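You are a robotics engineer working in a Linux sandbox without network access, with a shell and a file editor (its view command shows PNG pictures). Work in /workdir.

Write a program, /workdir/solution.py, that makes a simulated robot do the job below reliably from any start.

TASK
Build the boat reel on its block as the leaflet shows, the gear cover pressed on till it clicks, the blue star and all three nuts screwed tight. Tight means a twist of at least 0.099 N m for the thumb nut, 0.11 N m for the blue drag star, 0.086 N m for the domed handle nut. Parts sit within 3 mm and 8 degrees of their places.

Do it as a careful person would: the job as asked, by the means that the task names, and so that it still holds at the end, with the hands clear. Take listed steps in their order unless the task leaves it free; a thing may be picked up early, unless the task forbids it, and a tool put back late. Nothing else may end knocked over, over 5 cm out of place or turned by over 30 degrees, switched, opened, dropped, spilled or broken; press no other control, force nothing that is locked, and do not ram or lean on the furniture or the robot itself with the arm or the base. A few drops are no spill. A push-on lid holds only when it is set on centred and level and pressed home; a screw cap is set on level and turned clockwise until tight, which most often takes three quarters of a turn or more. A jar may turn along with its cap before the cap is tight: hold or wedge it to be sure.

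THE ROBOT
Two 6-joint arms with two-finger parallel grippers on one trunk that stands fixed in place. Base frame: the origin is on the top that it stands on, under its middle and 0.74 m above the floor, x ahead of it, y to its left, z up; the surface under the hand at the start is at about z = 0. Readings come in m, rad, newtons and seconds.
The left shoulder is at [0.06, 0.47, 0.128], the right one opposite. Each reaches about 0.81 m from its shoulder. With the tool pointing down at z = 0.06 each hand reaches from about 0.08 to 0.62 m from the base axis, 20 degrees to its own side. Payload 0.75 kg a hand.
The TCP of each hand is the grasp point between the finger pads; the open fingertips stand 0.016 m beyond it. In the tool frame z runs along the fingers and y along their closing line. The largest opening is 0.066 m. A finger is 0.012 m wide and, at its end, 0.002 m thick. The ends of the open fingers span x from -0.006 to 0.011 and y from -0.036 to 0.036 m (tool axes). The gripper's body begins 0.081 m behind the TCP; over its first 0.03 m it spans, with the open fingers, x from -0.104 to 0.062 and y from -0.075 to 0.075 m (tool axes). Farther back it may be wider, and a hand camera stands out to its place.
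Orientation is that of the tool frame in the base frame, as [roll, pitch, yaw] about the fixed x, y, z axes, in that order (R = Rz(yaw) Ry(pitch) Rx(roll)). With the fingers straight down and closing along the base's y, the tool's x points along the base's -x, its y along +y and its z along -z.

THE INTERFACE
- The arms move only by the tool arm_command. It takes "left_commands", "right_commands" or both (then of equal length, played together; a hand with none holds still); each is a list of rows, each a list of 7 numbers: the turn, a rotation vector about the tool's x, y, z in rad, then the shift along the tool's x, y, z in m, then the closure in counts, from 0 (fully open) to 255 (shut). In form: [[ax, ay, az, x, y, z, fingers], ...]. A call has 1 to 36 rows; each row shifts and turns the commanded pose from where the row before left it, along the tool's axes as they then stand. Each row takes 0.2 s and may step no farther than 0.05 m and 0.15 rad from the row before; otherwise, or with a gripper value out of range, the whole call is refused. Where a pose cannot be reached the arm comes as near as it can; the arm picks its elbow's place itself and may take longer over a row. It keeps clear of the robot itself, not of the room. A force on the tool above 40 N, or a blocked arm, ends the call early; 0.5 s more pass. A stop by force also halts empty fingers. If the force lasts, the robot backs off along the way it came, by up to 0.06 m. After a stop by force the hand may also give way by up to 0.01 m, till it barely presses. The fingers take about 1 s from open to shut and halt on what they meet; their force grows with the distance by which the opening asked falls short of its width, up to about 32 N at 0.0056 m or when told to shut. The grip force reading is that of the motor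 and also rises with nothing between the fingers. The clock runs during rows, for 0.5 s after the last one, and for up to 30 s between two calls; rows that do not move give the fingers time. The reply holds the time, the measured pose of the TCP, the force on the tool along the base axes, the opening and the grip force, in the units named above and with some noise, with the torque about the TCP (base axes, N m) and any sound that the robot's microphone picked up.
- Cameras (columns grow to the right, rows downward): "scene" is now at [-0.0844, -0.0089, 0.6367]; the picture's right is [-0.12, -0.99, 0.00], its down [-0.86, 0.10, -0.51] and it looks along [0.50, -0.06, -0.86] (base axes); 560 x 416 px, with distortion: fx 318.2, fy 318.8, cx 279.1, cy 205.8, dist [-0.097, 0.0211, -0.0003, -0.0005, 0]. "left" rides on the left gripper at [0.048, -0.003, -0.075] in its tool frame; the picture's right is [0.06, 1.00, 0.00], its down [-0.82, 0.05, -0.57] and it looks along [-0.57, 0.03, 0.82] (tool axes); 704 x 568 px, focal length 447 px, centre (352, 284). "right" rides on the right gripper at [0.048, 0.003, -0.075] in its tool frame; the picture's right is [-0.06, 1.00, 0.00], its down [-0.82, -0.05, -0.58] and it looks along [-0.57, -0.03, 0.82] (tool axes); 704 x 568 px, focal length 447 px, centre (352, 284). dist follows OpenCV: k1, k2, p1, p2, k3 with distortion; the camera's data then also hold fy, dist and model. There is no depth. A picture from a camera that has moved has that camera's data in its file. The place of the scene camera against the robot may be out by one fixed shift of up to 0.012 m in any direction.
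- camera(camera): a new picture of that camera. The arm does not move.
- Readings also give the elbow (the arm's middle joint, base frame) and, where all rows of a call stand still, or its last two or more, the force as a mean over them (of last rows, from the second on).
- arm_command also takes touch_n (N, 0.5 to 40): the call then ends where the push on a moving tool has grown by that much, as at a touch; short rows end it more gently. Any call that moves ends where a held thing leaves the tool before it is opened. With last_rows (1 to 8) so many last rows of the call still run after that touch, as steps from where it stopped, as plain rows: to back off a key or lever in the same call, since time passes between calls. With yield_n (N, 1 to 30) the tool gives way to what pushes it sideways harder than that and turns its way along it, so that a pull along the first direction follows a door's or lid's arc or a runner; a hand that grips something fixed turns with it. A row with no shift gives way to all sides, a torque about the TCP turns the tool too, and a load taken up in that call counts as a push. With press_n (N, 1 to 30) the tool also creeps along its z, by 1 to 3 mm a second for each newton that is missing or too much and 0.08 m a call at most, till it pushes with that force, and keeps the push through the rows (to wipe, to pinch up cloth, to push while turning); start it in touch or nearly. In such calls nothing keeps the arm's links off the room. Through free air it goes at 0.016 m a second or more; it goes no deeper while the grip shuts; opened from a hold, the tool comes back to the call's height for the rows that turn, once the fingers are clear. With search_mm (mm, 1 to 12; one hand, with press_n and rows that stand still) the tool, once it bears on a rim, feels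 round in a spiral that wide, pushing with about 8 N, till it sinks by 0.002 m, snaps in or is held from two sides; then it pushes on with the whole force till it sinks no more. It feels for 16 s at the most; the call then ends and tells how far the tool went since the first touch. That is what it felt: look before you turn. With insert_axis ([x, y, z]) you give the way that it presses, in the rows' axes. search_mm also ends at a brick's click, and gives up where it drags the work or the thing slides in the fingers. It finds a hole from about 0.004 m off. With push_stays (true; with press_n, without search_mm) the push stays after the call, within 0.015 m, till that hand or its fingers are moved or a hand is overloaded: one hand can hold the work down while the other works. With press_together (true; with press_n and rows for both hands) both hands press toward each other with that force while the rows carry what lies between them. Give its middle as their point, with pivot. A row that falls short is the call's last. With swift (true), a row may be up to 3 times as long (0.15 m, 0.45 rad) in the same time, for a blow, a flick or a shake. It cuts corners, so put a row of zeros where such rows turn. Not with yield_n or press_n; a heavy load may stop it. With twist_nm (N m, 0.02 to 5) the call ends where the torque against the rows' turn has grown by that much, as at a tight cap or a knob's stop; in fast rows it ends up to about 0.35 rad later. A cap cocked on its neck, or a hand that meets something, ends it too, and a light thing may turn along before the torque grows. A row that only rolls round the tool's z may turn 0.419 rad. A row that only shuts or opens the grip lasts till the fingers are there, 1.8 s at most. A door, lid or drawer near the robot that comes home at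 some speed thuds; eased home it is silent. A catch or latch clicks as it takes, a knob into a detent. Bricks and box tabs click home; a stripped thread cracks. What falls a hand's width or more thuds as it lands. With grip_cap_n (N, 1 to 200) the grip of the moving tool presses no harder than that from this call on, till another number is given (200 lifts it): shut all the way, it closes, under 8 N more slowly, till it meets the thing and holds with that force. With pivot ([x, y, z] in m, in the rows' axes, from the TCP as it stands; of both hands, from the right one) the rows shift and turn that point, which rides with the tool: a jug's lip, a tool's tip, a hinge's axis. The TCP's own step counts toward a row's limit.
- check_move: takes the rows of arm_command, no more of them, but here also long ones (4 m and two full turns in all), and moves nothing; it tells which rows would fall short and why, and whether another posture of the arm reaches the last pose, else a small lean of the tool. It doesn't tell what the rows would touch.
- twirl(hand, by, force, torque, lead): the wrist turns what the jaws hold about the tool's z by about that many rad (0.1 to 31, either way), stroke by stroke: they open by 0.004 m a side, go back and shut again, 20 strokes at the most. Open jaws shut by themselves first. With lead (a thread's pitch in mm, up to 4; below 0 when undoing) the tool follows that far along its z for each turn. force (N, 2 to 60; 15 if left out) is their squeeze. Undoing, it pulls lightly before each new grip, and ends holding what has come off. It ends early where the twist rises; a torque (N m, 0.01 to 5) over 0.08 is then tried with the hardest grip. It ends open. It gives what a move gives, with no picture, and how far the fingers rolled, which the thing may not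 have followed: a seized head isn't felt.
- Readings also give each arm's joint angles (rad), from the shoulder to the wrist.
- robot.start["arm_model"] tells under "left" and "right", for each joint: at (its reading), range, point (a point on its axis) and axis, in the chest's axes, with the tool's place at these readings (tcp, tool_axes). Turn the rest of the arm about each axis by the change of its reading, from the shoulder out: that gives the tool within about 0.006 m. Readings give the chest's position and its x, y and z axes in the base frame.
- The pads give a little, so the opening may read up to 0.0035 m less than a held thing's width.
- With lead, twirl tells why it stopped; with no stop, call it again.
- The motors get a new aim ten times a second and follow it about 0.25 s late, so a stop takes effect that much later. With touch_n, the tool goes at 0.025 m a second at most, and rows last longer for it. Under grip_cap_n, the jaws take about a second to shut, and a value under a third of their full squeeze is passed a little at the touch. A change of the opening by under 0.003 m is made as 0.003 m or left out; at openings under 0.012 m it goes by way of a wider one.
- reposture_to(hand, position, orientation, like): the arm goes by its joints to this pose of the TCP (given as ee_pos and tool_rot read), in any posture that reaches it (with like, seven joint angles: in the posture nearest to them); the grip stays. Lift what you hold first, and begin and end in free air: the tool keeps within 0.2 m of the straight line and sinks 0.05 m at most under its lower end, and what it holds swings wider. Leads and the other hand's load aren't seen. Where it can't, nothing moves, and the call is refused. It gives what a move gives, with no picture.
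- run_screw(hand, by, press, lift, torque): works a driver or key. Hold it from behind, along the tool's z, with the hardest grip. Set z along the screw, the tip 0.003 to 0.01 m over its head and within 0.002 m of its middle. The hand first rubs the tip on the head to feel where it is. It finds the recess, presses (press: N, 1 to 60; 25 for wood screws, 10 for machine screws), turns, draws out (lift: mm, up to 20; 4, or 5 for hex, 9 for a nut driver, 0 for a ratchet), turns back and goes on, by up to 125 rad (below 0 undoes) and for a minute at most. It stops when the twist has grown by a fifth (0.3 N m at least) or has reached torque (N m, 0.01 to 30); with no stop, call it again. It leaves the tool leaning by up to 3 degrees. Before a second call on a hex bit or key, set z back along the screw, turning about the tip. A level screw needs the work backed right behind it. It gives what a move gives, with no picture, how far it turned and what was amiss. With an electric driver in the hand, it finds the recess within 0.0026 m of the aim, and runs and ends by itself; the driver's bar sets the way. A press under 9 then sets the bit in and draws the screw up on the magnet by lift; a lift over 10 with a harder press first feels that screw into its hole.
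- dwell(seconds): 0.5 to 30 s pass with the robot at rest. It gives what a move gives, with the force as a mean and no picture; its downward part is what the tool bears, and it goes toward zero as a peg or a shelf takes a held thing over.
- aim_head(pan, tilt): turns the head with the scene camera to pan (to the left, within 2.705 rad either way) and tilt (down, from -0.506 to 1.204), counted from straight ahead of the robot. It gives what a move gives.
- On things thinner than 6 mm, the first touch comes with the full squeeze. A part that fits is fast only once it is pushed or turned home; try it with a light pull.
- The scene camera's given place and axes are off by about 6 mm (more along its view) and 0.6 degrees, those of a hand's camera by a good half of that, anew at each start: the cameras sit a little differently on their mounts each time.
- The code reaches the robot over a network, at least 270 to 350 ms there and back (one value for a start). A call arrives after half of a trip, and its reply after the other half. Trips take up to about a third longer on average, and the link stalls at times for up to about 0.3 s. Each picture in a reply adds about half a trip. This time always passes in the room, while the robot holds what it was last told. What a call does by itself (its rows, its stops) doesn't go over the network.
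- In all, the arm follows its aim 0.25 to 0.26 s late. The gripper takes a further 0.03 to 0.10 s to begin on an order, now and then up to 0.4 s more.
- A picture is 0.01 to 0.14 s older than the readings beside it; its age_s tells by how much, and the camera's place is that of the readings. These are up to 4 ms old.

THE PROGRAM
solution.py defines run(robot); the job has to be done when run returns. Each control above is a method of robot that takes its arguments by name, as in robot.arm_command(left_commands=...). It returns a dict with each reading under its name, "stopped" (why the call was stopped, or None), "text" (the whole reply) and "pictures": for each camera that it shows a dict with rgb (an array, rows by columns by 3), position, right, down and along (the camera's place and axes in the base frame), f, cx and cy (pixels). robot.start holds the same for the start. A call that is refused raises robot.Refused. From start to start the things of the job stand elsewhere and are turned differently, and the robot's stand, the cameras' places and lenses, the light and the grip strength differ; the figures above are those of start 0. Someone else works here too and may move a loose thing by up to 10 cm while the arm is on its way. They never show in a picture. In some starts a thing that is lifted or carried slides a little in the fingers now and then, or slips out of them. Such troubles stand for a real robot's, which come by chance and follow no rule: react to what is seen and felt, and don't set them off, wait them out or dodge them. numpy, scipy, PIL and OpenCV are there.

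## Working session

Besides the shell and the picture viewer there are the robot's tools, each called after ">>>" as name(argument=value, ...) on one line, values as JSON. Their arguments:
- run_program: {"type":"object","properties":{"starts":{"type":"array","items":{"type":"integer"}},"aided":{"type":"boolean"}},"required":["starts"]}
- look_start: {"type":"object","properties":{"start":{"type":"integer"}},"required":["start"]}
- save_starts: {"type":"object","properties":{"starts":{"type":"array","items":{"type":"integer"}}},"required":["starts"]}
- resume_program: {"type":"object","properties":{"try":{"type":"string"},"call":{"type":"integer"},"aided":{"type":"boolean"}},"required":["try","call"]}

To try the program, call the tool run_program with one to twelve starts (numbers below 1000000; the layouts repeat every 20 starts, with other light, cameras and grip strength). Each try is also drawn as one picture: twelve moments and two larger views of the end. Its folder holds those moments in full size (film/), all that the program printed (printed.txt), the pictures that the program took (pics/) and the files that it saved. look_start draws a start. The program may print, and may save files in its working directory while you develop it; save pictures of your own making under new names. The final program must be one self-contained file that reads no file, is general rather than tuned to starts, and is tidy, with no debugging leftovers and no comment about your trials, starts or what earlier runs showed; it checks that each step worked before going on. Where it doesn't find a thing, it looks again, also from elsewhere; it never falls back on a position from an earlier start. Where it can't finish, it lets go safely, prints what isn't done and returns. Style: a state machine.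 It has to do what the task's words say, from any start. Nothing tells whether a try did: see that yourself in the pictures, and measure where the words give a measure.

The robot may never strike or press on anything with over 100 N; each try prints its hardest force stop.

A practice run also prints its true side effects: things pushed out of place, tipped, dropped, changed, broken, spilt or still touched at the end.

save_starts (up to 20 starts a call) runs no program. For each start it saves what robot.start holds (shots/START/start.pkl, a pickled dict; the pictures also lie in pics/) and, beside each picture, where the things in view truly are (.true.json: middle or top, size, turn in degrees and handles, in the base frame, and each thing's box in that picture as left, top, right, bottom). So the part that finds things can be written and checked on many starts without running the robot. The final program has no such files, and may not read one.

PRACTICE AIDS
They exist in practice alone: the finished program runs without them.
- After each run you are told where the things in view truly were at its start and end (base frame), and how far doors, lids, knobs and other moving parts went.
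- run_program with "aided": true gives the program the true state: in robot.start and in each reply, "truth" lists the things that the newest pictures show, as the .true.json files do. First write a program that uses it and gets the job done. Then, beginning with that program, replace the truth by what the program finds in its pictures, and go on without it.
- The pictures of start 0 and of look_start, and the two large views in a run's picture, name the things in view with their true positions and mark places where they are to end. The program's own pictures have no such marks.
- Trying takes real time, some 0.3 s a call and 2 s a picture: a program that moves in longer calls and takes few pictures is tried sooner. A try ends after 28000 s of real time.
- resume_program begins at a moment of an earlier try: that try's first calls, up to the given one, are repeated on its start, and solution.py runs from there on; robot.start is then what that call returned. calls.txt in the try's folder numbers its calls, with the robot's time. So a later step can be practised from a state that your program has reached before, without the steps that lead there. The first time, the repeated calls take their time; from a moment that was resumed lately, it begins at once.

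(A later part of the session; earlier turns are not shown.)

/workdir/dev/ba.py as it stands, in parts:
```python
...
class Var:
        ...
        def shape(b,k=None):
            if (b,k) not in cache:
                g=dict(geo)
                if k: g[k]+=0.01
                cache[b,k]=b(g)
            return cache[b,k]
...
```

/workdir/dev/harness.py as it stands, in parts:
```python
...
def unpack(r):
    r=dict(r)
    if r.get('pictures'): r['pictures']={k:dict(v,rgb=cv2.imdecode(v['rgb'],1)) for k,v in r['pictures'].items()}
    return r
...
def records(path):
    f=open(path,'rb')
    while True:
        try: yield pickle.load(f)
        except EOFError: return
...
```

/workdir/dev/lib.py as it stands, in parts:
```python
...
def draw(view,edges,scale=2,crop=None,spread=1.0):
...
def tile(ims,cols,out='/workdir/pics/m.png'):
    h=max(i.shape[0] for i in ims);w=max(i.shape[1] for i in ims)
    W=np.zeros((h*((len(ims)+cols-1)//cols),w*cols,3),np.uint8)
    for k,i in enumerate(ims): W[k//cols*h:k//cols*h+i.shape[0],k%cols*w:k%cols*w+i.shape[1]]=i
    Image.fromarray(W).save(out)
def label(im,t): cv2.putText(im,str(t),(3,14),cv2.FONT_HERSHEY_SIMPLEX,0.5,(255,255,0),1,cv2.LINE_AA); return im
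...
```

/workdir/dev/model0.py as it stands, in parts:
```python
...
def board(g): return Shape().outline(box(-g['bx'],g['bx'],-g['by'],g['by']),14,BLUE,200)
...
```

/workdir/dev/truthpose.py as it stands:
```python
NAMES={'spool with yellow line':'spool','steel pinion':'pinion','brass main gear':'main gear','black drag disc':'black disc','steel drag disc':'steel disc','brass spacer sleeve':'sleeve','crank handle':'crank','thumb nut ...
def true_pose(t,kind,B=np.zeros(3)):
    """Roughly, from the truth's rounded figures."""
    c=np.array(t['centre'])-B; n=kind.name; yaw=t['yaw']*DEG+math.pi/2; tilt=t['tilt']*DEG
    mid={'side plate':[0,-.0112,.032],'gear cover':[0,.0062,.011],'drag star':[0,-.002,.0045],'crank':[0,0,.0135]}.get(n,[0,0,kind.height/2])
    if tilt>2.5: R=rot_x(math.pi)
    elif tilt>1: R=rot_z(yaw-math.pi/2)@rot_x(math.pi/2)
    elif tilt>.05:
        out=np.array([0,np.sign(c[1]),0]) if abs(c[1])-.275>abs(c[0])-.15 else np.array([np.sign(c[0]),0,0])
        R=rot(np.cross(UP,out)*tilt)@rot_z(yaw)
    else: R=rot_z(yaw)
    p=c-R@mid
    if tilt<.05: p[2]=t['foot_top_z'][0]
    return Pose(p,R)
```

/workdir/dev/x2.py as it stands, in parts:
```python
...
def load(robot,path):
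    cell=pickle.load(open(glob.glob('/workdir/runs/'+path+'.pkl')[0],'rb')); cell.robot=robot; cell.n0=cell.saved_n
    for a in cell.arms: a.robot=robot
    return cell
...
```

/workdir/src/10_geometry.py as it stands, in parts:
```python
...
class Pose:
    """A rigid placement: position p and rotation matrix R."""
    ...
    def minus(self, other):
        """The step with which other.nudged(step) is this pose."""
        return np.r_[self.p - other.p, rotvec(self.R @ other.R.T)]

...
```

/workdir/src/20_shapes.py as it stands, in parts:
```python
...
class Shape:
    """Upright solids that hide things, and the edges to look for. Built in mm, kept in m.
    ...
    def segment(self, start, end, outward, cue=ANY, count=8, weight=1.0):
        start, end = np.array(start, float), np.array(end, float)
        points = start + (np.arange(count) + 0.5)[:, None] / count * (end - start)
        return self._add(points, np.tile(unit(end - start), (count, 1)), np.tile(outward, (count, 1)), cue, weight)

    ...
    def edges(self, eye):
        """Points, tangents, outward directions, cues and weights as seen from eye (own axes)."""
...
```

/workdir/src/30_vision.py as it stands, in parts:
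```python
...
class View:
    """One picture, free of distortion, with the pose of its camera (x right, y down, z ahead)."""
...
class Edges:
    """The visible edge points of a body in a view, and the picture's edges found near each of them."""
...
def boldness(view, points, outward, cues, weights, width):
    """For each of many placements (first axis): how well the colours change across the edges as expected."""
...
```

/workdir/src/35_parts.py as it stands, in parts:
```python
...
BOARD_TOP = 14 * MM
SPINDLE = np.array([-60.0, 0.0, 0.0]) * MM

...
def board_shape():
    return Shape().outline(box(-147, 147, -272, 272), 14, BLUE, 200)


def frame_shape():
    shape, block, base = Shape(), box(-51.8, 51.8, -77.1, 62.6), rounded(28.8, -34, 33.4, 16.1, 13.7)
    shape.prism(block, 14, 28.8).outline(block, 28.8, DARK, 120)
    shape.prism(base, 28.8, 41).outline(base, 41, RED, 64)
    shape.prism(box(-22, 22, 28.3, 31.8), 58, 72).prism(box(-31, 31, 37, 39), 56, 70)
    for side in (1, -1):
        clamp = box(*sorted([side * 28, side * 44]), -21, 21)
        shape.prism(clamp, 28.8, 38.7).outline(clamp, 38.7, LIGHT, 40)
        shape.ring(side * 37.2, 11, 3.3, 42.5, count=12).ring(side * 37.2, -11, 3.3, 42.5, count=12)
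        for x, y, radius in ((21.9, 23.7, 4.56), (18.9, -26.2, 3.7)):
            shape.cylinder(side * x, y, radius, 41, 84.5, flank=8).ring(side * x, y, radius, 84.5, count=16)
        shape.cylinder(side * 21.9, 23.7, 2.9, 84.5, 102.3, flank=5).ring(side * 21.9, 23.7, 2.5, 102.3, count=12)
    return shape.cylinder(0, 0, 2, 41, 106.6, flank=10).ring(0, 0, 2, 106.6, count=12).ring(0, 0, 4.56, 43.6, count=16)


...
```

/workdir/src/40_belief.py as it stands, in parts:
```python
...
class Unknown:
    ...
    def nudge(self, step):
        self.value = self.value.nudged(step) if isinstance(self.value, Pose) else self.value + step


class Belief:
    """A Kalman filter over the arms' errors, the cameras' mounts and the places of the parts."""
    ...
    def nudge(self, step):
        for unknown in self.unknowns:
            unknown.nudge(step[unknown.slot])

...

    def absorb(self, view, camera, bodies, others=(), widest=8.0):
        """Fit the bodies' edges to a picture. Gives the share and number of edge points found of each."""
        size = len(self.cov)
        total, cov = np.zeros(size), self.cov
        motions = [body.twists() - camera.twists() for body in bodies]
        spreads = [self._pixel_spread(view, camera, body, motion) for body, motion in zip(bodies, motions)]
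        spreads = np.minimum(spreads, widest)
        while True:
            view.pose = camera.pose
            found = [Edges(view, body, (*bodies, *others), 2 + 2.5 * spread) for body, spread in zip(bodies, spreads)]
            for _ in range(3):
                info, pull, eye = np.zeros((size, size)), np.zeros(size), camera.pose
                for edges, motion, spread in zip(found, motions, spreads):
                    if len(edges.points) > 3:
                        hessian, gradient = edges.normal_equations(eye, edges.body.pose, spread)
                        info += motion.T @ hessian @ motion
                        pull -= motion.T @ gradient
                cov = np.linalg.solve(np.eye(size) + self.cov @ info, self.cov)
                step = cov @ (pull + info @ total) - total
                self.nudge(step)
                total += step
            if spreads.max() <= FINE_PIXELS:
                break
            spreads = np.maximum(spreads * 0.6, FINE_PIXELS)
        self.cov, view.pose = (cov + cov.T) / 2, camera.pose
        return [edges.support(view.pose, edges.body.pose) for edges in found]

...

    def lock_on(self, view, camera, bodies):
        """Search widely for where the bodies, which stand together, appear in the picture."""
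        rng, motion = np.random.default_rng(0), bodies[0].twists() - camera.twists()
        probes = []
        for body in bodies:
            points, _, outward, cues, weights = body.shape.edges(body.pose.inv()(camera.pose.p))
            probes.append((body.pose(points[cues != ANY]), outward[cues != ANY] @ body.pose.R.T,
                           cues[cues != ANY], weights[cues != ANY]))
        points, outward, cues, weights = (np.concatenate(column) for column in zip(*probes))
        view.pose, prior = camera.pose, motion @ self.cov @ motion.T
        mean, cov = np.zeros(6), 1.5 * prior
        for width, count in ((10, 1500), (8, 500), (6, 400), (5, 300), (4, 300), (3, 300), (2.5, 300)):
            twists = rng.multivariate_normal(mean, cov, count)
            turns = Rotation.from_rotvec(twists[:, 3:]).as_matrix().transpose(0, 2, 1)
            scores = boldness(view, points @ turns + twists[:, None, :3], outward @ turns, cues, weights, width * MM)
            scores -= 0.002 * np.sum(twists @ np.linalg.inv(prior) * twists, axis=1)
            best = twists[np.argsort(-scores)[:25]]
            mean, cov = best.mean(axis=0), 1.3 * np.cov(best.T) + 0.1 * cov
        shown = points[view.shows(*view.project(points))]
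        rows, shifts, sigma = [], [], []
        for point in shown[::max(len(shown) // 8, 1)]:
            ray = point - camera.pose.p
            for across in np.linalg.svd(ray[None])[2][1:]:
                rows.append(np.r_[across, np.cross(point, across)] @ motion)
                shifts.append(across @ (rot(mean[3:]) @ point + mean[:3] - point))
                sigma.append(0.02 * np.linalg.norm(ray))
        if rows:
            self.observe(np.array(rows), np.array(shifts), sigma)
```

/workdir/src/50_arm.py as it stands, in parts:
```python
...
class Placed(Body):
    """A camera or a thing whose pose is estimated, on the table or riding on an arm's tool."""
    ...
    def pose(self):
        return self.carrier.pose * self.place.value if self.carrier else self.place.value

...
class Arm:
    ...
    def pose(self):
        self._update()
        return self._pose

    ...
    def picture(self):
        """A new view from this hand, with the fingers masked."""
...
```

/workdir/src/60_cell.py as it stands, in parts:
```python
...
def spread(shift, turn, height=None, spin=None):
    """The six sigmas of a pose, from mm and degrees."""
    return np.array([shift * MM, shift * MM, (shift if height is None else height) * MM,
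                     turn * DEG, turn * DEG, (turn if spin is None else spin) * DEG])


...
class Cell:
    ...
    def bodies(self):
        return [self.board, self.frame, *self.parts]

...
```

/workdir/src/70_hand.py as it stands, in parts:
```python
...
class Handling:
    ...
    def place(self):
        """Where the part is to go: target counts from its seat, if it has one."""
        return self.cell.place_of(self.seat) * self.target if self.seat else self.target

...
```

```bash
cd /workdir && ls runs/029_start0 runs/029_start0/pics runs/029_start4/pics; cat > dev/t4.py <<'E'
import sys; sys.path.insert(0,'/workdir/dev')
from lib import *; import harness
ims=[]
for s in (0,4):
    for name,kw,r in harness.records(f'/workdir/runs/029_start{s}/rec.pkl'):
        if name=='camera' and kw['camera']=='scene':
            v=View(harness.unpack(r)['pictures']['scene']); ims.append(np.clip(v.rgb,0,255).astype(np.uint8))
tile(ims,3)
E
python dev/t4.py
```

```text
runs/029_start0:
calls.txt
film
film.png
log.txt
pics
printed.txt
rec.pkl
solution.py

runs/029_start0/pics:
000_left.json
000_left.png
000_right.json
000_right.png
000_scene.json
000_scene.png
008_scene.json
008_scene.png
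010_scene.json
010_scene.png
012_scene.json
012_scene.png

runs/029_start4/pics:
000_left.json
000_left.png
000_right.json
000_right.png
000_scene.json
000_scene.png
007_scene.json
007_scene.png
009_scene.json
009_scene.png
011_scene.json
011_scene.png
```

View /workdir/pics/m.png

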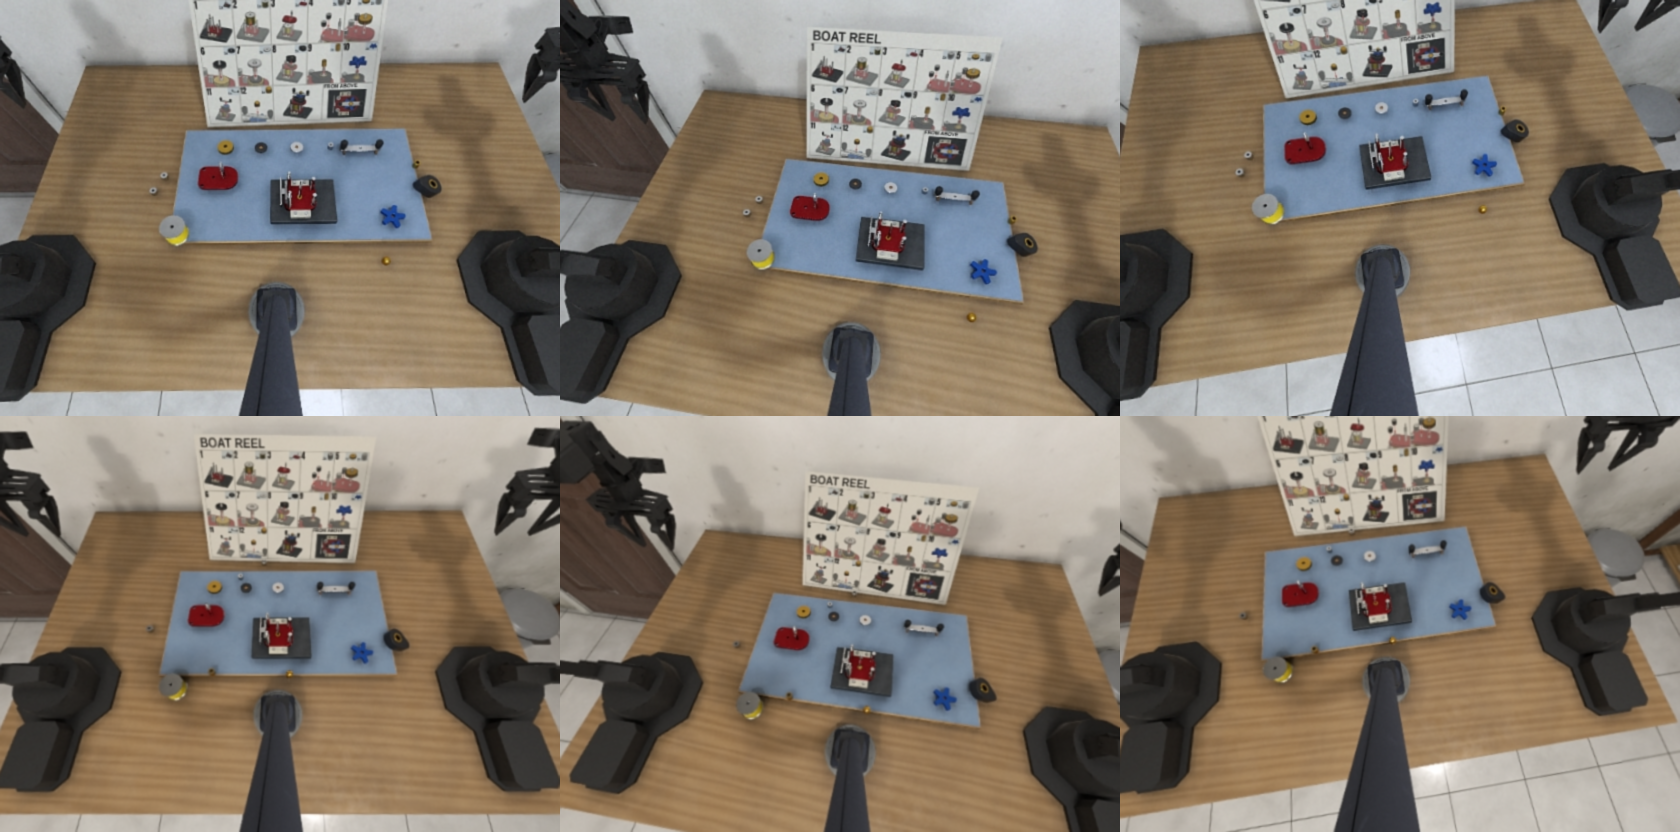

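```bash
cd /workdir && cat > dev/sv.py <<'E'
exec(open('/workdir/dev/truthpose.py').read())
def load_survey(path):
    T,V,bp,bR=pickle.load(open(path,'rb')); views=[]
    for tag,png,f,c,p,R,free in V:
        v=View.__new__(View); v.rgb=cv2.imdecode(png,1).astype(np.float32); v.height,v.width=v.rgb.shape[:2]
        v.f,v.centre,v.pose,v.tag=f,c,Pose(p,R),tag; v.free=np.unpackbits(free)[:v.height*v.width].reshape(v.height,v.width).astype(bool); views.append(v)
    return T,views,Pose(bp,bR)
E
cat > dev/t4.py <<'E'
import sys; sys.path.insert(0,'/workdir/dev')
from lib import *
exec(open('/workdir/dev/sv.py').read())
T,views,base=load_survey(f'/workdir/runs/029_start{sys.argv[1]}/survey.pkl')
ims=[label(cv2.resize(np.clip(v.rgb*np.where(v.free,1,.5)[...,None],0,255).astype(np.uint8),None,fx=.7,fy=.7,interpolation=cv2.INTER_AREA),f'{k} {v.tag}') for k,v in enumerate(views) if v.tag=='survey']
tile(ims,4)
print([v.tag for v in views])
for t in T: print(t['name'],np.round(t['centre']*1e3),t['yaw'],t['tilt'])
E
python dev/t4.py 10
```

```text
['scene', 'look', 'look', 'look', 'look', 'look', 'survey', 'survey', 'survey', 'survey', 'look', 'look', 'look', 'look', 'look', 'survey', 'survey', 'survey', 'survey']
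spool with yellow line [-132.  143.   34.] -117.0 0
side plate [  0. 178.  53.] -90.0 0
steel pinion [125. -76.  21.] -38.0 0
brass main gear [ 90. 170.  19.] -90.0 0
black drag disc [85. 85. 23.] -90.0 0
steel drag disc [85.  0. 23.] -90.0 0
brass spacer sleeve [-146.  -99.   22.] -100.0 0
crank handle [  80. -150.   34.] -90.0 0
thumb nut [  9. 298.   7.] -180.0 90
thumb nut [131. 103.  22.] -162.0 0
black gear cover [-120. -291.   20.] 43.0 22
blue drag star [-100. -196.   26.] -90.0 0
domed handle nut [ -14. -148.   21.] 46.0 0
boat reel frame [-60.  -8.  61.] -90.0 0
boat reel board [ 0.  0. 13.] -90.0 0
```

View /workdir/pics/m.png

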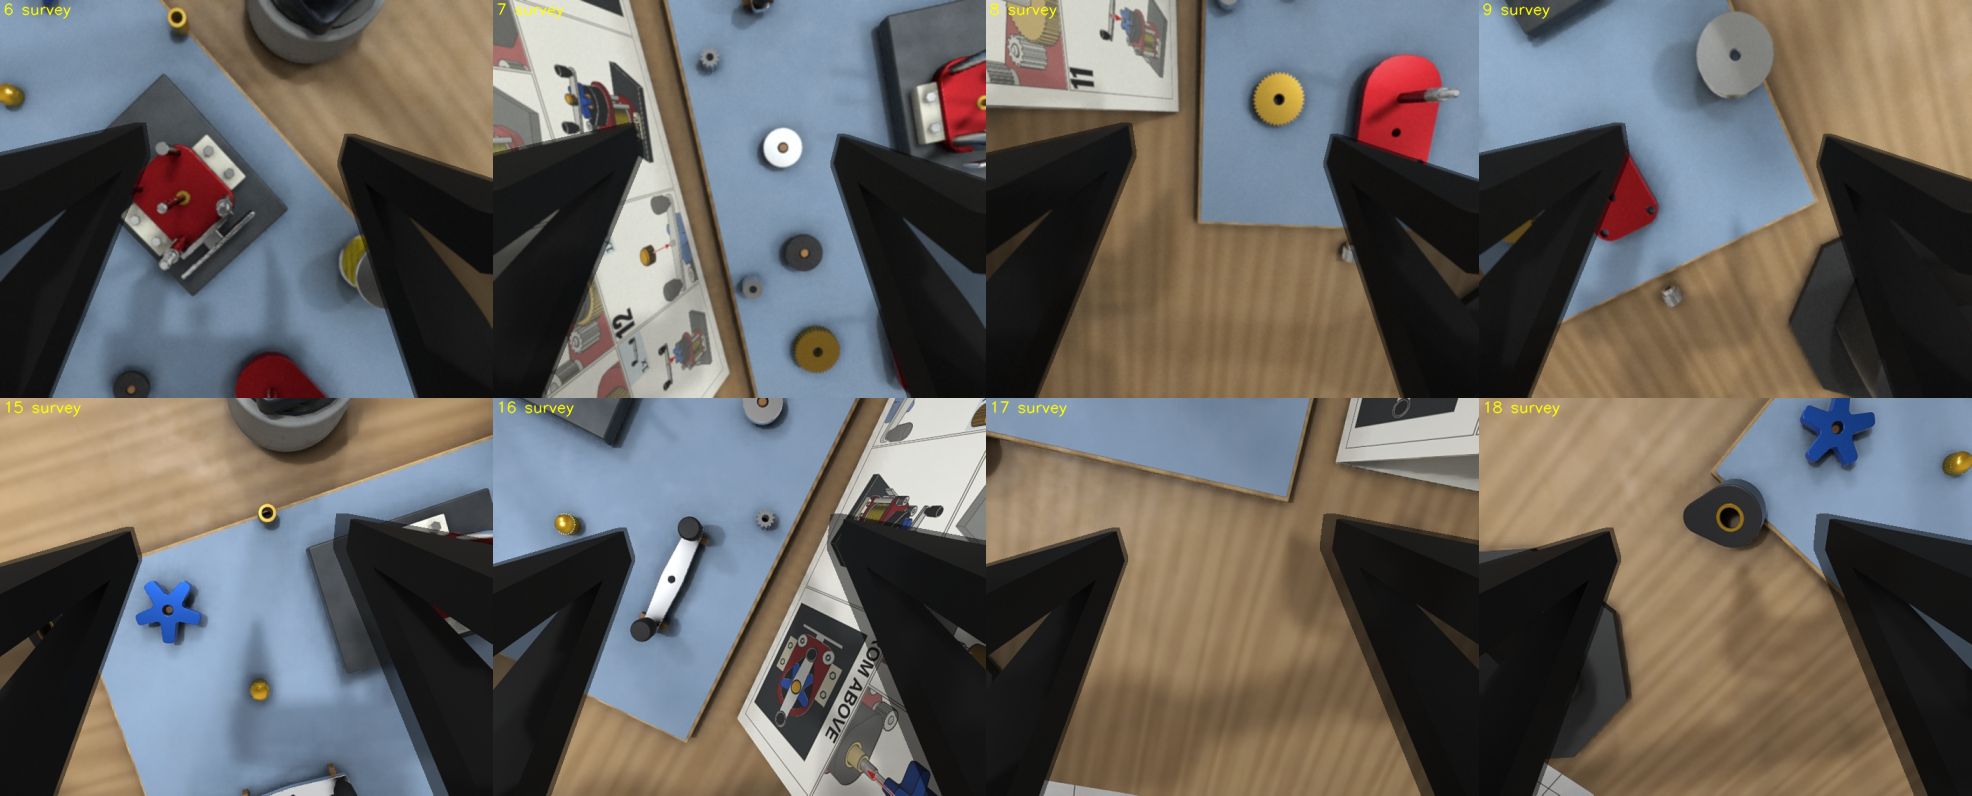

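```bash
cd /workdir && cat > dev/t4.py <<'E'
import sys; sys.path.insert(0,'/workdir/dev')
from lib import *
exec(open('/workdir/dev/sv.py').read())
ims=[]
for s in (1,2,3,6,7,8,10,12,14,19):
  T,views,base=load_survey(f'/workdir/runs/029_start{s}/survey.pkl')
  for k in (8,17):
    v=views[k]; im=(255*(np.clip(v.rgb,0,255)/255)**.6).astype(np.uint8).copy()
    cs,_=cv2.findContours((~v.free).astype(np.uint8),cv2.RETR_LIST,cv2.CHAIN_APPROX_NONE); cv2.drawContours(im,cs,-1,(0,255,0),1)
    ims.append(label(im[120:330,110:600].copy(),f'{s} {k}'))
tile(ims,4)
E
python dev/t4.py
```

```text
(no output)
```

View /workdir/pics/m.png

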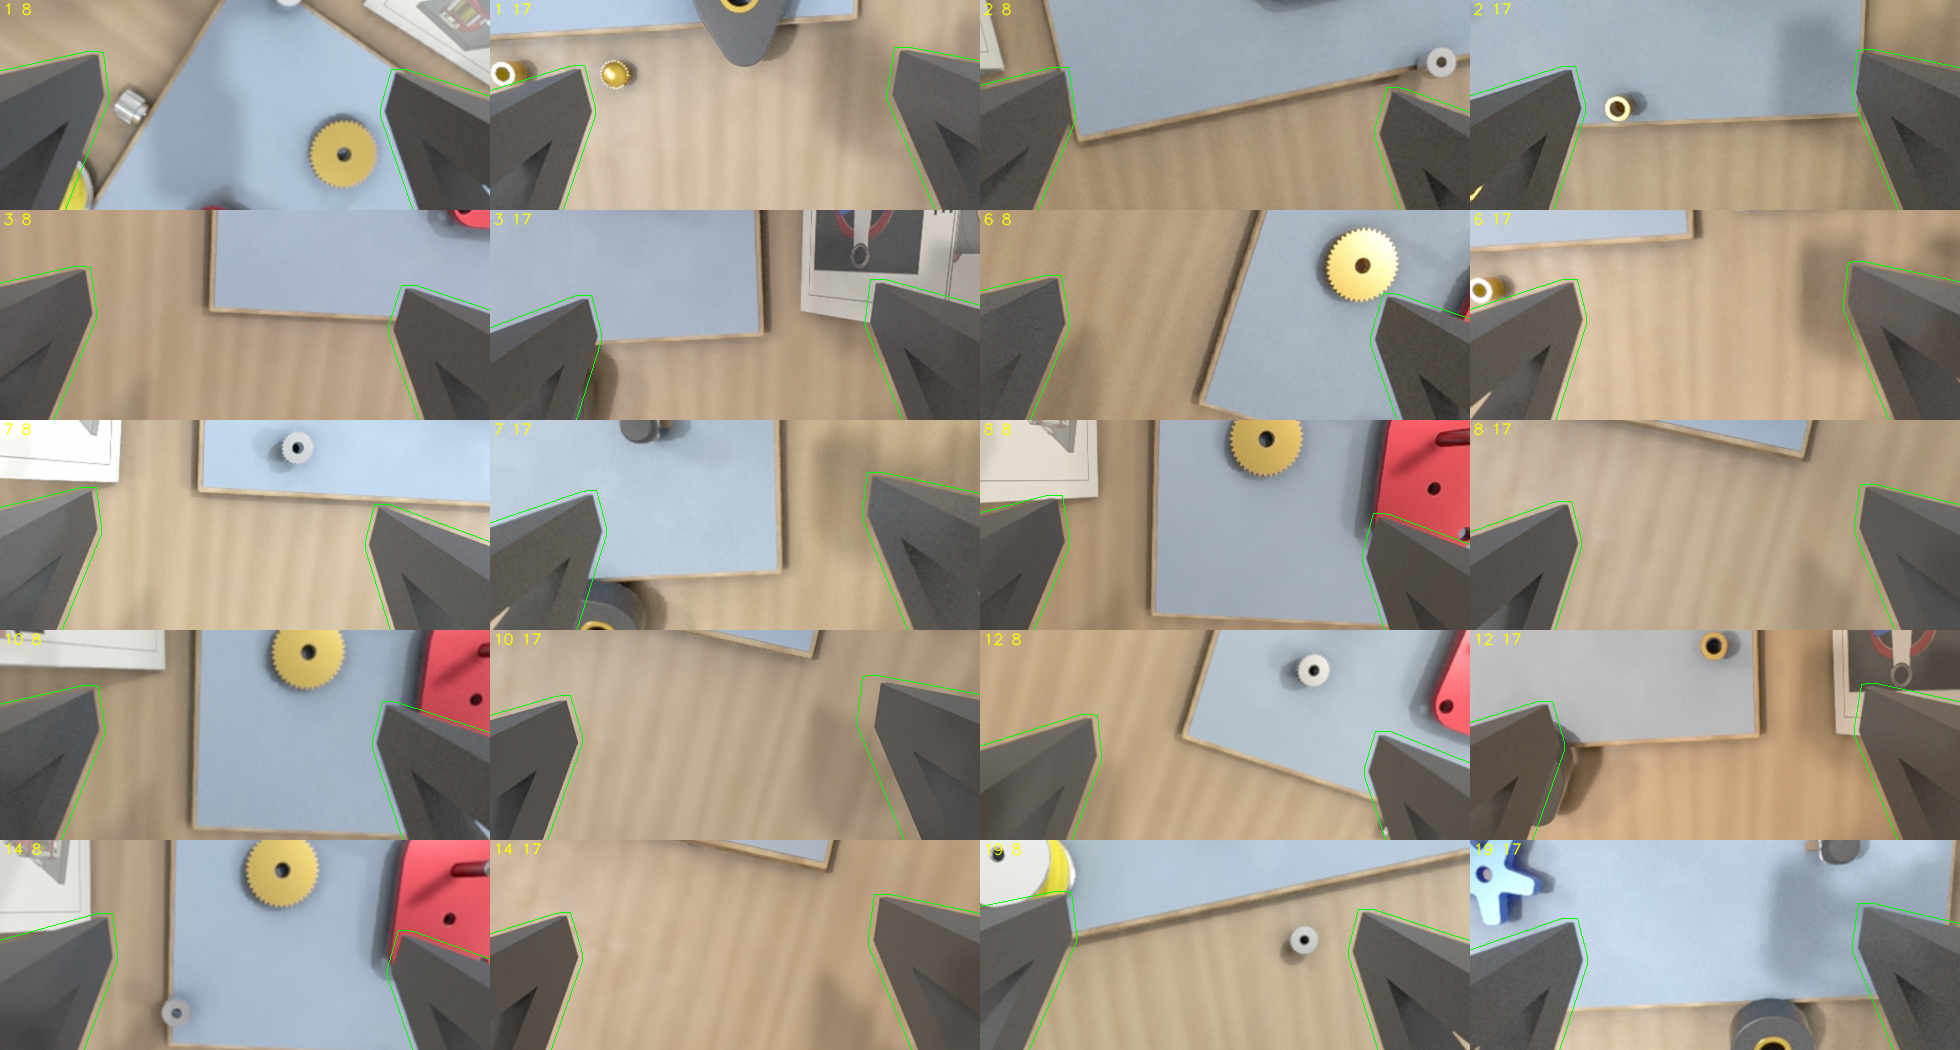

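```bash
cd /workdir && python - <<'E'
import re
p='src/40_belief.py'; s=open(p).read()
a=s.index('    def lock_on(')
s=s[:a]+'''    def lock_on(self, view, camera, bodies, others=()):
        """Search widely for where the bodies, which stand together, appear in the picture, and fit them there."""
        rng, motion = np.random.default_rng(0), bodies[0].twists() - camera.twists()
        probes = []
        for body in bodies:
            points, _, outward, cues, weights = body.shape.edges(body.pose.inv()(camera.pose.p))
            probes.append((body.pose(points[cues != ANY]), outward[cues != ANY] @ body.pose.R.T,
                           cues[cues != ANY], weights[cues != ANY]))
        points, outward, cues, weights = (np.concatenate(column) for column in zip(*probes))
        view.pose, prior = camera.pose, motion @ self.cov @ motion.T + 1e-12 * np.eye(6)
        pixel = np.linalg.norm(points.mean(axis=0) - view.pose.p) / view.f
        mean, cov = np.zeros(6), 1.5 * prior
        for width, count in ((15, 1500), (12, 500), (9, 400), (7, 300), (5.5, 300), (4, 300), (3, 300)):
            twists = rng.multivariate_normal(mean, cov, count)
            turns = Rotation.from_rotvec(twists[:, 3:]).as_matrix().transpose(0, 2, 1)
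            scores = boldness(view, points @ turns + twists[:, None, :3], outward @ turns, cues, weights, width * pixel)
            scores -= 0.002 * np.sum(twists @ np.linalg.inv(prior) * twists, axis=1)
            best = twists[np.argsort(-scores)[:25]]
            mean, cov = best.mean(axis=0), 1.3 * np.cov(best.T) + 0.1 * cov
        first = self.cov @ motion.T @ np.linalg.solve(prior, mean)
        return self.absorb(view, camera, bodies, others, widest=5, first=first)
'''
s=s.replace('''others=(), widest=8.0):
        """Fit the bodies' edges to a picture. Gives the share and number of edge points found of each."""
        size = len(self.cov)
        total, cov = np.zeros(size), self.cov
''','''others=(), widest=8.0, first=0.0):
        """Fit the bodies' edges to a picture, from a first step on. Gives the share and number of edge points found of each."""
        size = len(self.cov)
        total, cov = np.zeros(size) + first, self.cov
        self.nudge(total)
''')
open(p,'w').write(s)
p='src/35_parts.py'; s=open(p).read()
s=s.replace('''def frame_shape():''','''def leaflet_shape():
    shape, slope = Shape().segment([0, -210, 1], [0, 210, 1], [-1, 0, 0], LIGHT, 60), np.array([1, 0, LEAFLET_SLOPE])
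    for side in (1, -1):
        foot = np.array([0, side * 210, 1])
        shape.segment(foot, foot + 45 * slope, [0, side, 0], LIGHT, 20)
    return shape


def frame_shape():''').replace("SPINDLE = np","LEAFLET_SLOPE = 1.95\nSPINDLE = np")
open(p,'w').write(s)
E
cat > dev/t4.py <<'E'
import sys; sys.path.insert(0,'/workdir/dev')
from lib import *; import harness,time
def board_in(view):
    belief=Belief(); board=Placed(belief,board_shape(),Pose([.28,0,0]),spread(60,0,0,6)); head=Placed(belief,None,view.pose,spread(3,.5))
    sup=belief.lock_on(view,head,[board])[0]; return board.pose,sup
ims=[]
for d in sorted(glob.glob('/workdir/runs/029_start*')):
    out=[]; first={}
    for name,kw,r in harness.records(d+'/rec.pkl'):
        if name=='start': start=harness.unpack(r)
        if name=='camera' and kw['camera']=='scene' and 'scene' not in first:
            first['scene']=1; v=View(harness.unpack(r)['pictures']['scene']); p0=v.pose; t0=time.time(); b,sup=board_in(v)
            bel=Belief(); board=Placed(bel,board_shape(),Pose(),np.zeros(6)); frame=Placed(bel,frame_shape(),Pose(SPINDLE),spread(.3,0,0,.2)); head=Placed(bel,None,b.inv()*p0,spread(10,1)); lf=Placed(bel,leaflet_shape(),Pose([.183,0,0]),[10*MM,45*MM,0,0,0,3*DEG])
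            s2=bel.absorb(v,head,[board,frame]); s3=bel.lock_on(v,head,[lf])
            out+=[b.p[:2]*1e3,'%.1f'%(b.yaw/DEG),np.round([sup[0],s2[0][0],s2[1][0],s3[0][0]],2),lf.pose.p[:2]*1e3,'%.1f'%(lf.pose.yaw/DEG),'%.1fs'%(time.time()-t0)]
            ims.append(draw(v,[Edges(v,x,[],3) for x in(board,frame,lf)],1,(100,40,480,300)))
        if name=='camera' and kw['camera']!='scene' and kw['camera'] not in first:
            side=kw['camera']; first[side]=1
            class R: pass
            R.start=start; bel=Belief(); arm=Arm(R,side,bel,Pose()); v=View(harness.unpack(r)['pictures'][side])
            sup=bel.lock_on(v,arm.camera,[arm.fingers])[0]; out+=[side,'%.2f'%sup[0],arm.camera.place.value.minus(arm.given_mount)[:3]*1e3]
    print(d[-7:],*out)
tile(ims,4)
E
python dev/t4.py
```

```text
_start0 [287.35 -43.89] 0.7 [0.91 0.91 0.88 0.99] [176.92  12.85] 2.3 0.4s
_start1 [274.24  46.95] 0.3 [0.93 0.93 0.85 0.98] [181.21  -4.37] 2.4 0.4s left 0.98 [-1.87 -2.05 -3.44] right 0.80 [-5.31 -1.35  2.49]
start10 [237.06  59.4 ] 0.1 [0.94 0.94 0.91 0.99] [175.56 -27.31] 1.5 0.3s left 0.94 [ 0.12 -0.54 -4.73] right 0.73 [-4.21  1.09  1.02]
start12 [237.37   7.09] 0.4 [0.96 0.96 0.91 0.98] [186.62 -65.57] 3.1 0.3s left 0.88 [ 5.25 -2.5  -2.7 ] right 0.81 [-3.8   1.49  2.43]
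start14 [244.71  56.52] 0.1 [0.95 0.94 0.89 0.98] [195.97  -2.19] -1.0 0.3s left 0.88 [ 3.2  -3.19 -1.89] right 0.80 [-2.73  1.84  1.45]
start19 [325.95 -11.52] 0.2 [0.92 0.92 0.82 0.98] [175.75  -6.08] 0.3 0.3s left 0.99 [-2.27  1.46 -4.27] right 0.74 [-2.64 -6.84  5.28]
_start2 [283.26  -4.65] 0.4 [0.95 0.95 0.86 0.98] [188.55  13.96] 0.8 0.3s left 0.95 [-3.16 -1.18  7.09] right 0.80 [-1.5  -0.05 -6.04]
_start3 [232.73   2.42] -0.2 [0.96 0.96 0.88 0.99] [183.94 -52.09] -2.5 0.3s left 0.99 [-2.83 -1.39  3.82] right 0.80 [ 0.07 -5.46  5.47]
_start4 [232.71   5.29] 0.1 [0.92 0.91 0.85 0.99] [192.48 -11.34] -1.8 0.3s
_start6 [225.45  53.44] -0.4 [0.96 0.95 0.89 0.99] [176.43 -50.11] -0.0 0.4s left 0.96 [-2.89 -0.77  6.9 ] right 0.97 [  0.33  -0.76 -11.47]
_start7 [219.5   -4.25] 0.1 [0.91 0.91 0.85 0.99] [184.32  62.3 ] -3.9 0.3s left 0.98 [ 3.03  0.72 -5.4 ] right 0.84 [  2.35   0.21 -10.03]
_start8 [239.09  48.82] -0.0 [0.96 0.96 0.9  0.99] [186.39  -3.67] 0.4 0.3s left 0.98 [-1.2   0.79  6.27] right 0.68 [-0.26 -1.2  -2.04]
```

View /workdir/pics/m.png

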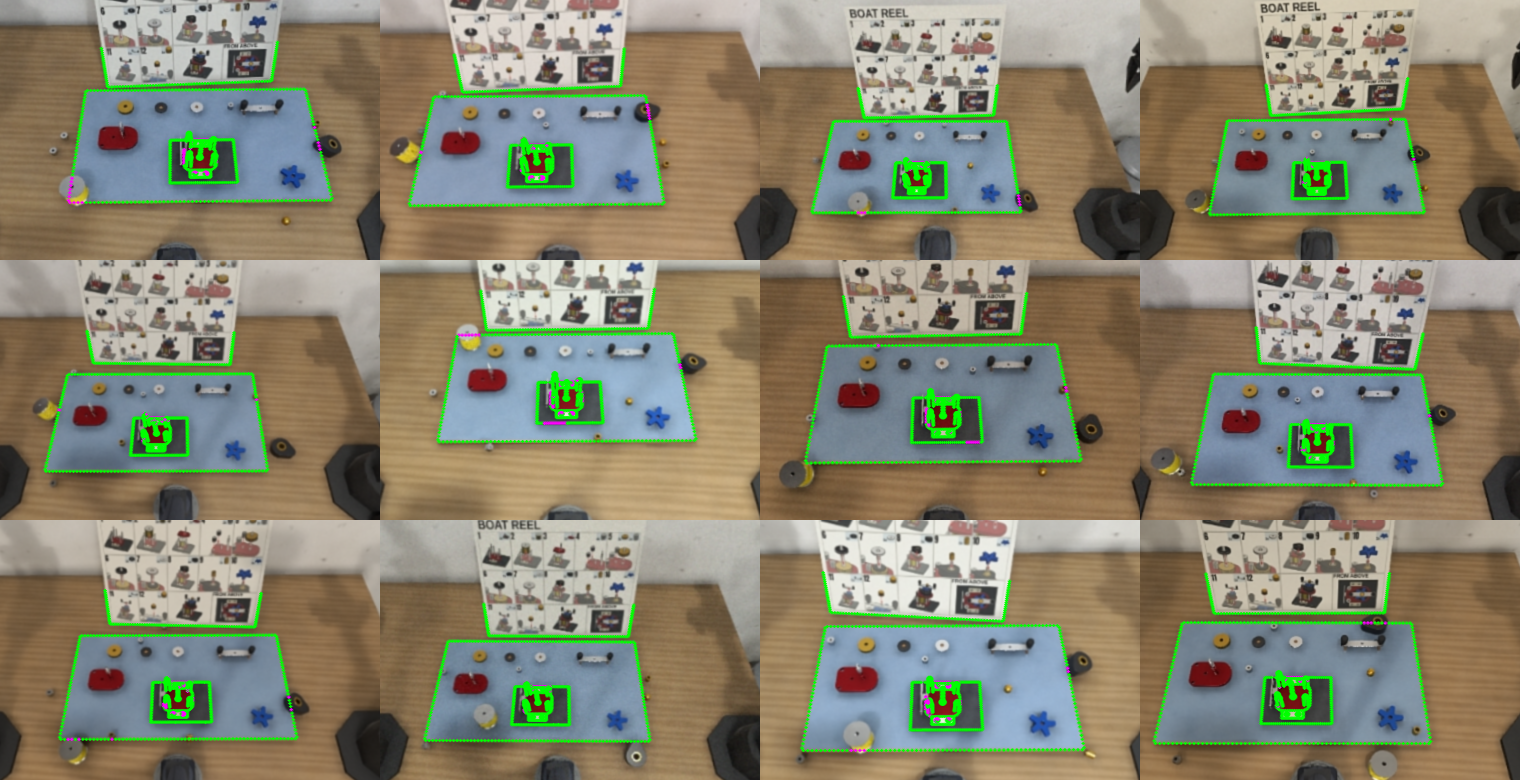

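```bash
cd /workdir && cat > dev/t4.py <<'E'
import sys; sys.path.insert(0,'/workdir/dev')
from lib import *; import harness,time
ims=[]
for s in (10,8,19):
    d=f'/workdir/runs/029_start{s}'; first={}
    for name,kw,r in harness.records(d+'/rec.pkl'):
        if name=='start': start=harness.unpack(r)
        if name=='camera' and kw['camera']!='scene' and kw['camera'] not in first:
            side=kw['camera']; first[side]=1
            class R: pass
            R.start=start; bel=Belief(); arm=Arm(R,side,bel,Pose()); v=View(harness.unpack(r)['pictures'][side])
            sup=bel.lock_on(v,arm.camera,[arm.fingers])[0]; ims.append(draw(v,[Edges(v,arm.fingers,[],3)],1)[60:])
tile(ims[::2]+ims[1::2],3)
E
python dev/t4.py
```

```text
(no output)
```

View /workdir/pics/m.png

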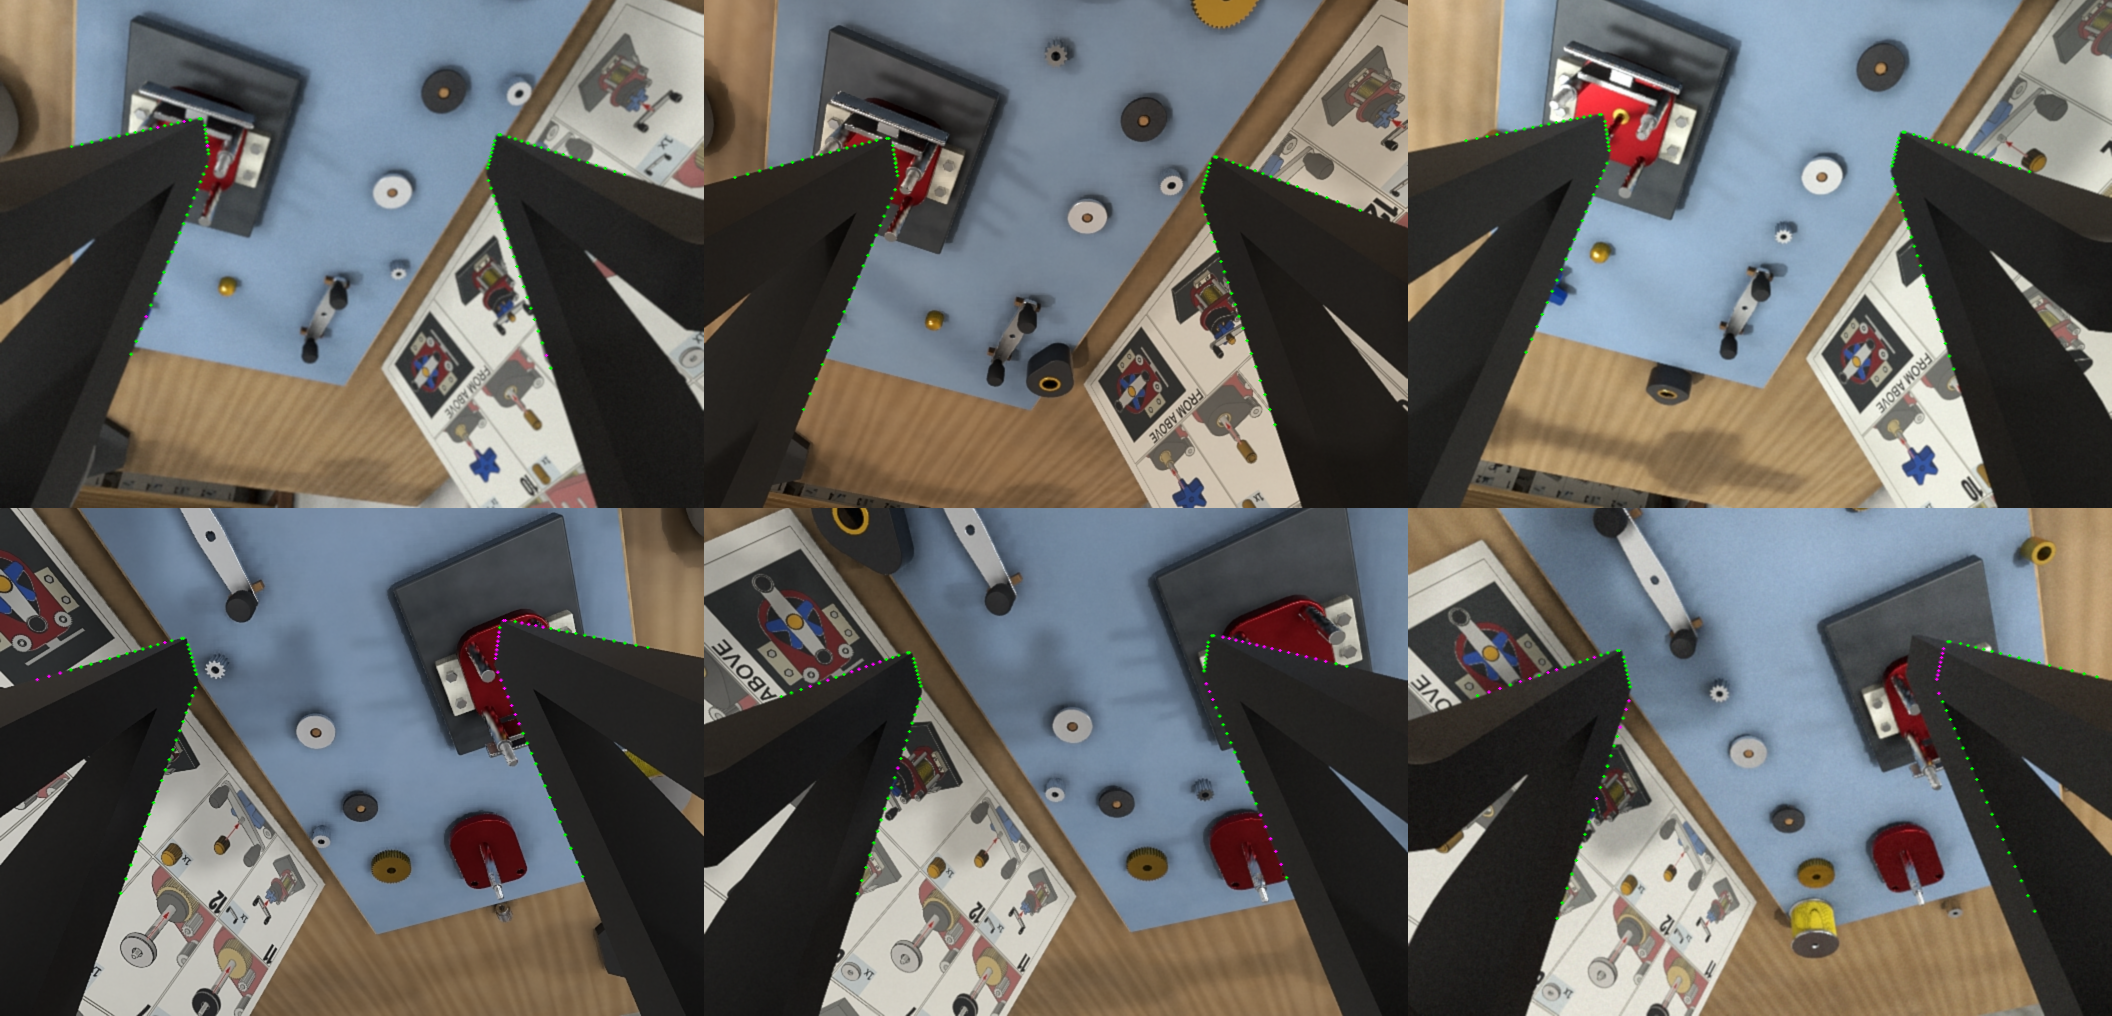

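```bash
cd /workdir && cat > dev/t4.py <<'E'
import sys; sys.path.insert(0,'/workdir/dev')
from lib import *; import harness,time
for s in (1,2,3,6,7,8,10,12,14,19):
    d=f'/workdir/runs/029_start{s}'; pics={'left':[],'right':[]}; out=[]
    for name,kw,r in harness.records(d+'/rec.pkl'):
        if name=='start': start=harness.unpack(r)
        if name=='camera' and kw['camera']!='scene': pics[kw['camera']].append(r)
    for side in pics:
      for use in ([0],[0,-2],[3,4,-2]):
        class R: pass
        R.start=start; bel=Belief(); arm=Arm(R,side,bel,Pose()); v=View(start['pictures'][side])
        for k in use: v.rgb=np.maximum(v.rgb,View(harness.unpack(pics[side][k])['pictures'][side]).rgb)
        sup=bel.lock_on(v,arm.camera,[arm.fingers])[0]; out+=['%.2f'%sup[0],np.round(arm.camera.place.value.minus(arm.given_mount)[:3]*1e3,1)]
    print(s,*out)
E
python dev/t4.py
```

```text
1 0.99 [-1.9 -2.  -3.4] 0.99 [-1.9 -2.  -3.4] 0.99 [-1.9 -2.  -3.4] 0.99 [-5.3 -1.3  2.6] 0.99 [-5.2 -1.3  2.6] 1.00 [-5.2 -1.3  2.6]
2 0.99 [-3.2 -1.1  7.1] 0.99 [-3.2 -1.1  7.1] 0.99 [-3.2 -1.2  7.1] 0.99 [-1.5  0.2 -6. ] 0.99 [-1.5  0.2 -6. ] 1.00 [-1.5  0.1 -6. ]
3 0.99 [-2.9 -1.3  3.8] 0.99 [-2.9 -1.4  3.8] 1.00 [-2.9 -1.4  3.8] 0.99 [ 3.3 -0.5 -3.9] 1.00 [ 3.3 -0.5 -3.9] 1.00 [ 3.3 -0.5 -3.8]
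6 1.00 [-2.9 -0.7  7. ] 1.00 [-2.9 -0.7  7. ] 1.00 [-2.9 -0.7  7. ] 0.99 [  0.3  -0.8 -11.5] 0.99 [  0.4  -0.7 -11.4] 0.99 [  0.4  -0.7 -11.4]
7 0.99 [ 3.   0.7 -5.5] 0.99 [ 3.1  0.7 -5.4] 1.00 [ 3.   0.7 -5.5] 0.99 [ 2.4  0.2 -9.9] 0.99 [ 2.4  0.1 -9.9] 0.99 [ 2.4  0.  -9.8]
8 1.00 [-1.2  0.8  6.3] 0.99 [-1.2  0.8  6.3] 1.00 [-1.2  0.8  6.3] 0.97 [-0.1 -0.8 -1.9] 1.00 [-0.  -0.8 -1.9] 1.00 [-0.  -0.8 -1.9]
10 0.99 [ 0.1 -0.6 -4.7] 0.99 [ 0.1 -0.6 -4.6] 0.99 [ 0.  -0.5 -4.7] 0.99 [-4.4  0.9  0.9] 1.00 [-4.3  0.9  0.9] 1.00 [-4.4  0.9  0.9]
12 0.99 [ 5.2 -2.4 -2.7] 0.99 [ 5.2 -2.4 -2.7] 1.00 [ 5.3 -2.4 -2.7] 0.98 [-3.8  1.5  2.5] 0.99 [-3.8  1.5  2.5] 1.00 [-3.8  1.4  2.6]
14 0.99 [ 3.2 -3.2 -1.9] 0.99 [ 3.2 -3.3 -1.8] 0.99 [ 3.2 -3.2 -1.8] 1.00 [-2.7  1.8  1.5] 1.00 [-2.7  1.8  1.5] 1.00 [-2.7  1.8  1.5]
19 0.99 [-2.2  1.5 -4.3] 0.99 [-2.3  1.5 -4.3] 1.00 [-2.2  1.5 -4.3] 0.96 [ 0.8 -2.1 -4.6] 0.99 [ 0.8 -2.  -4.6] 1.00 [ 0.8 -2.  -4.6]
```

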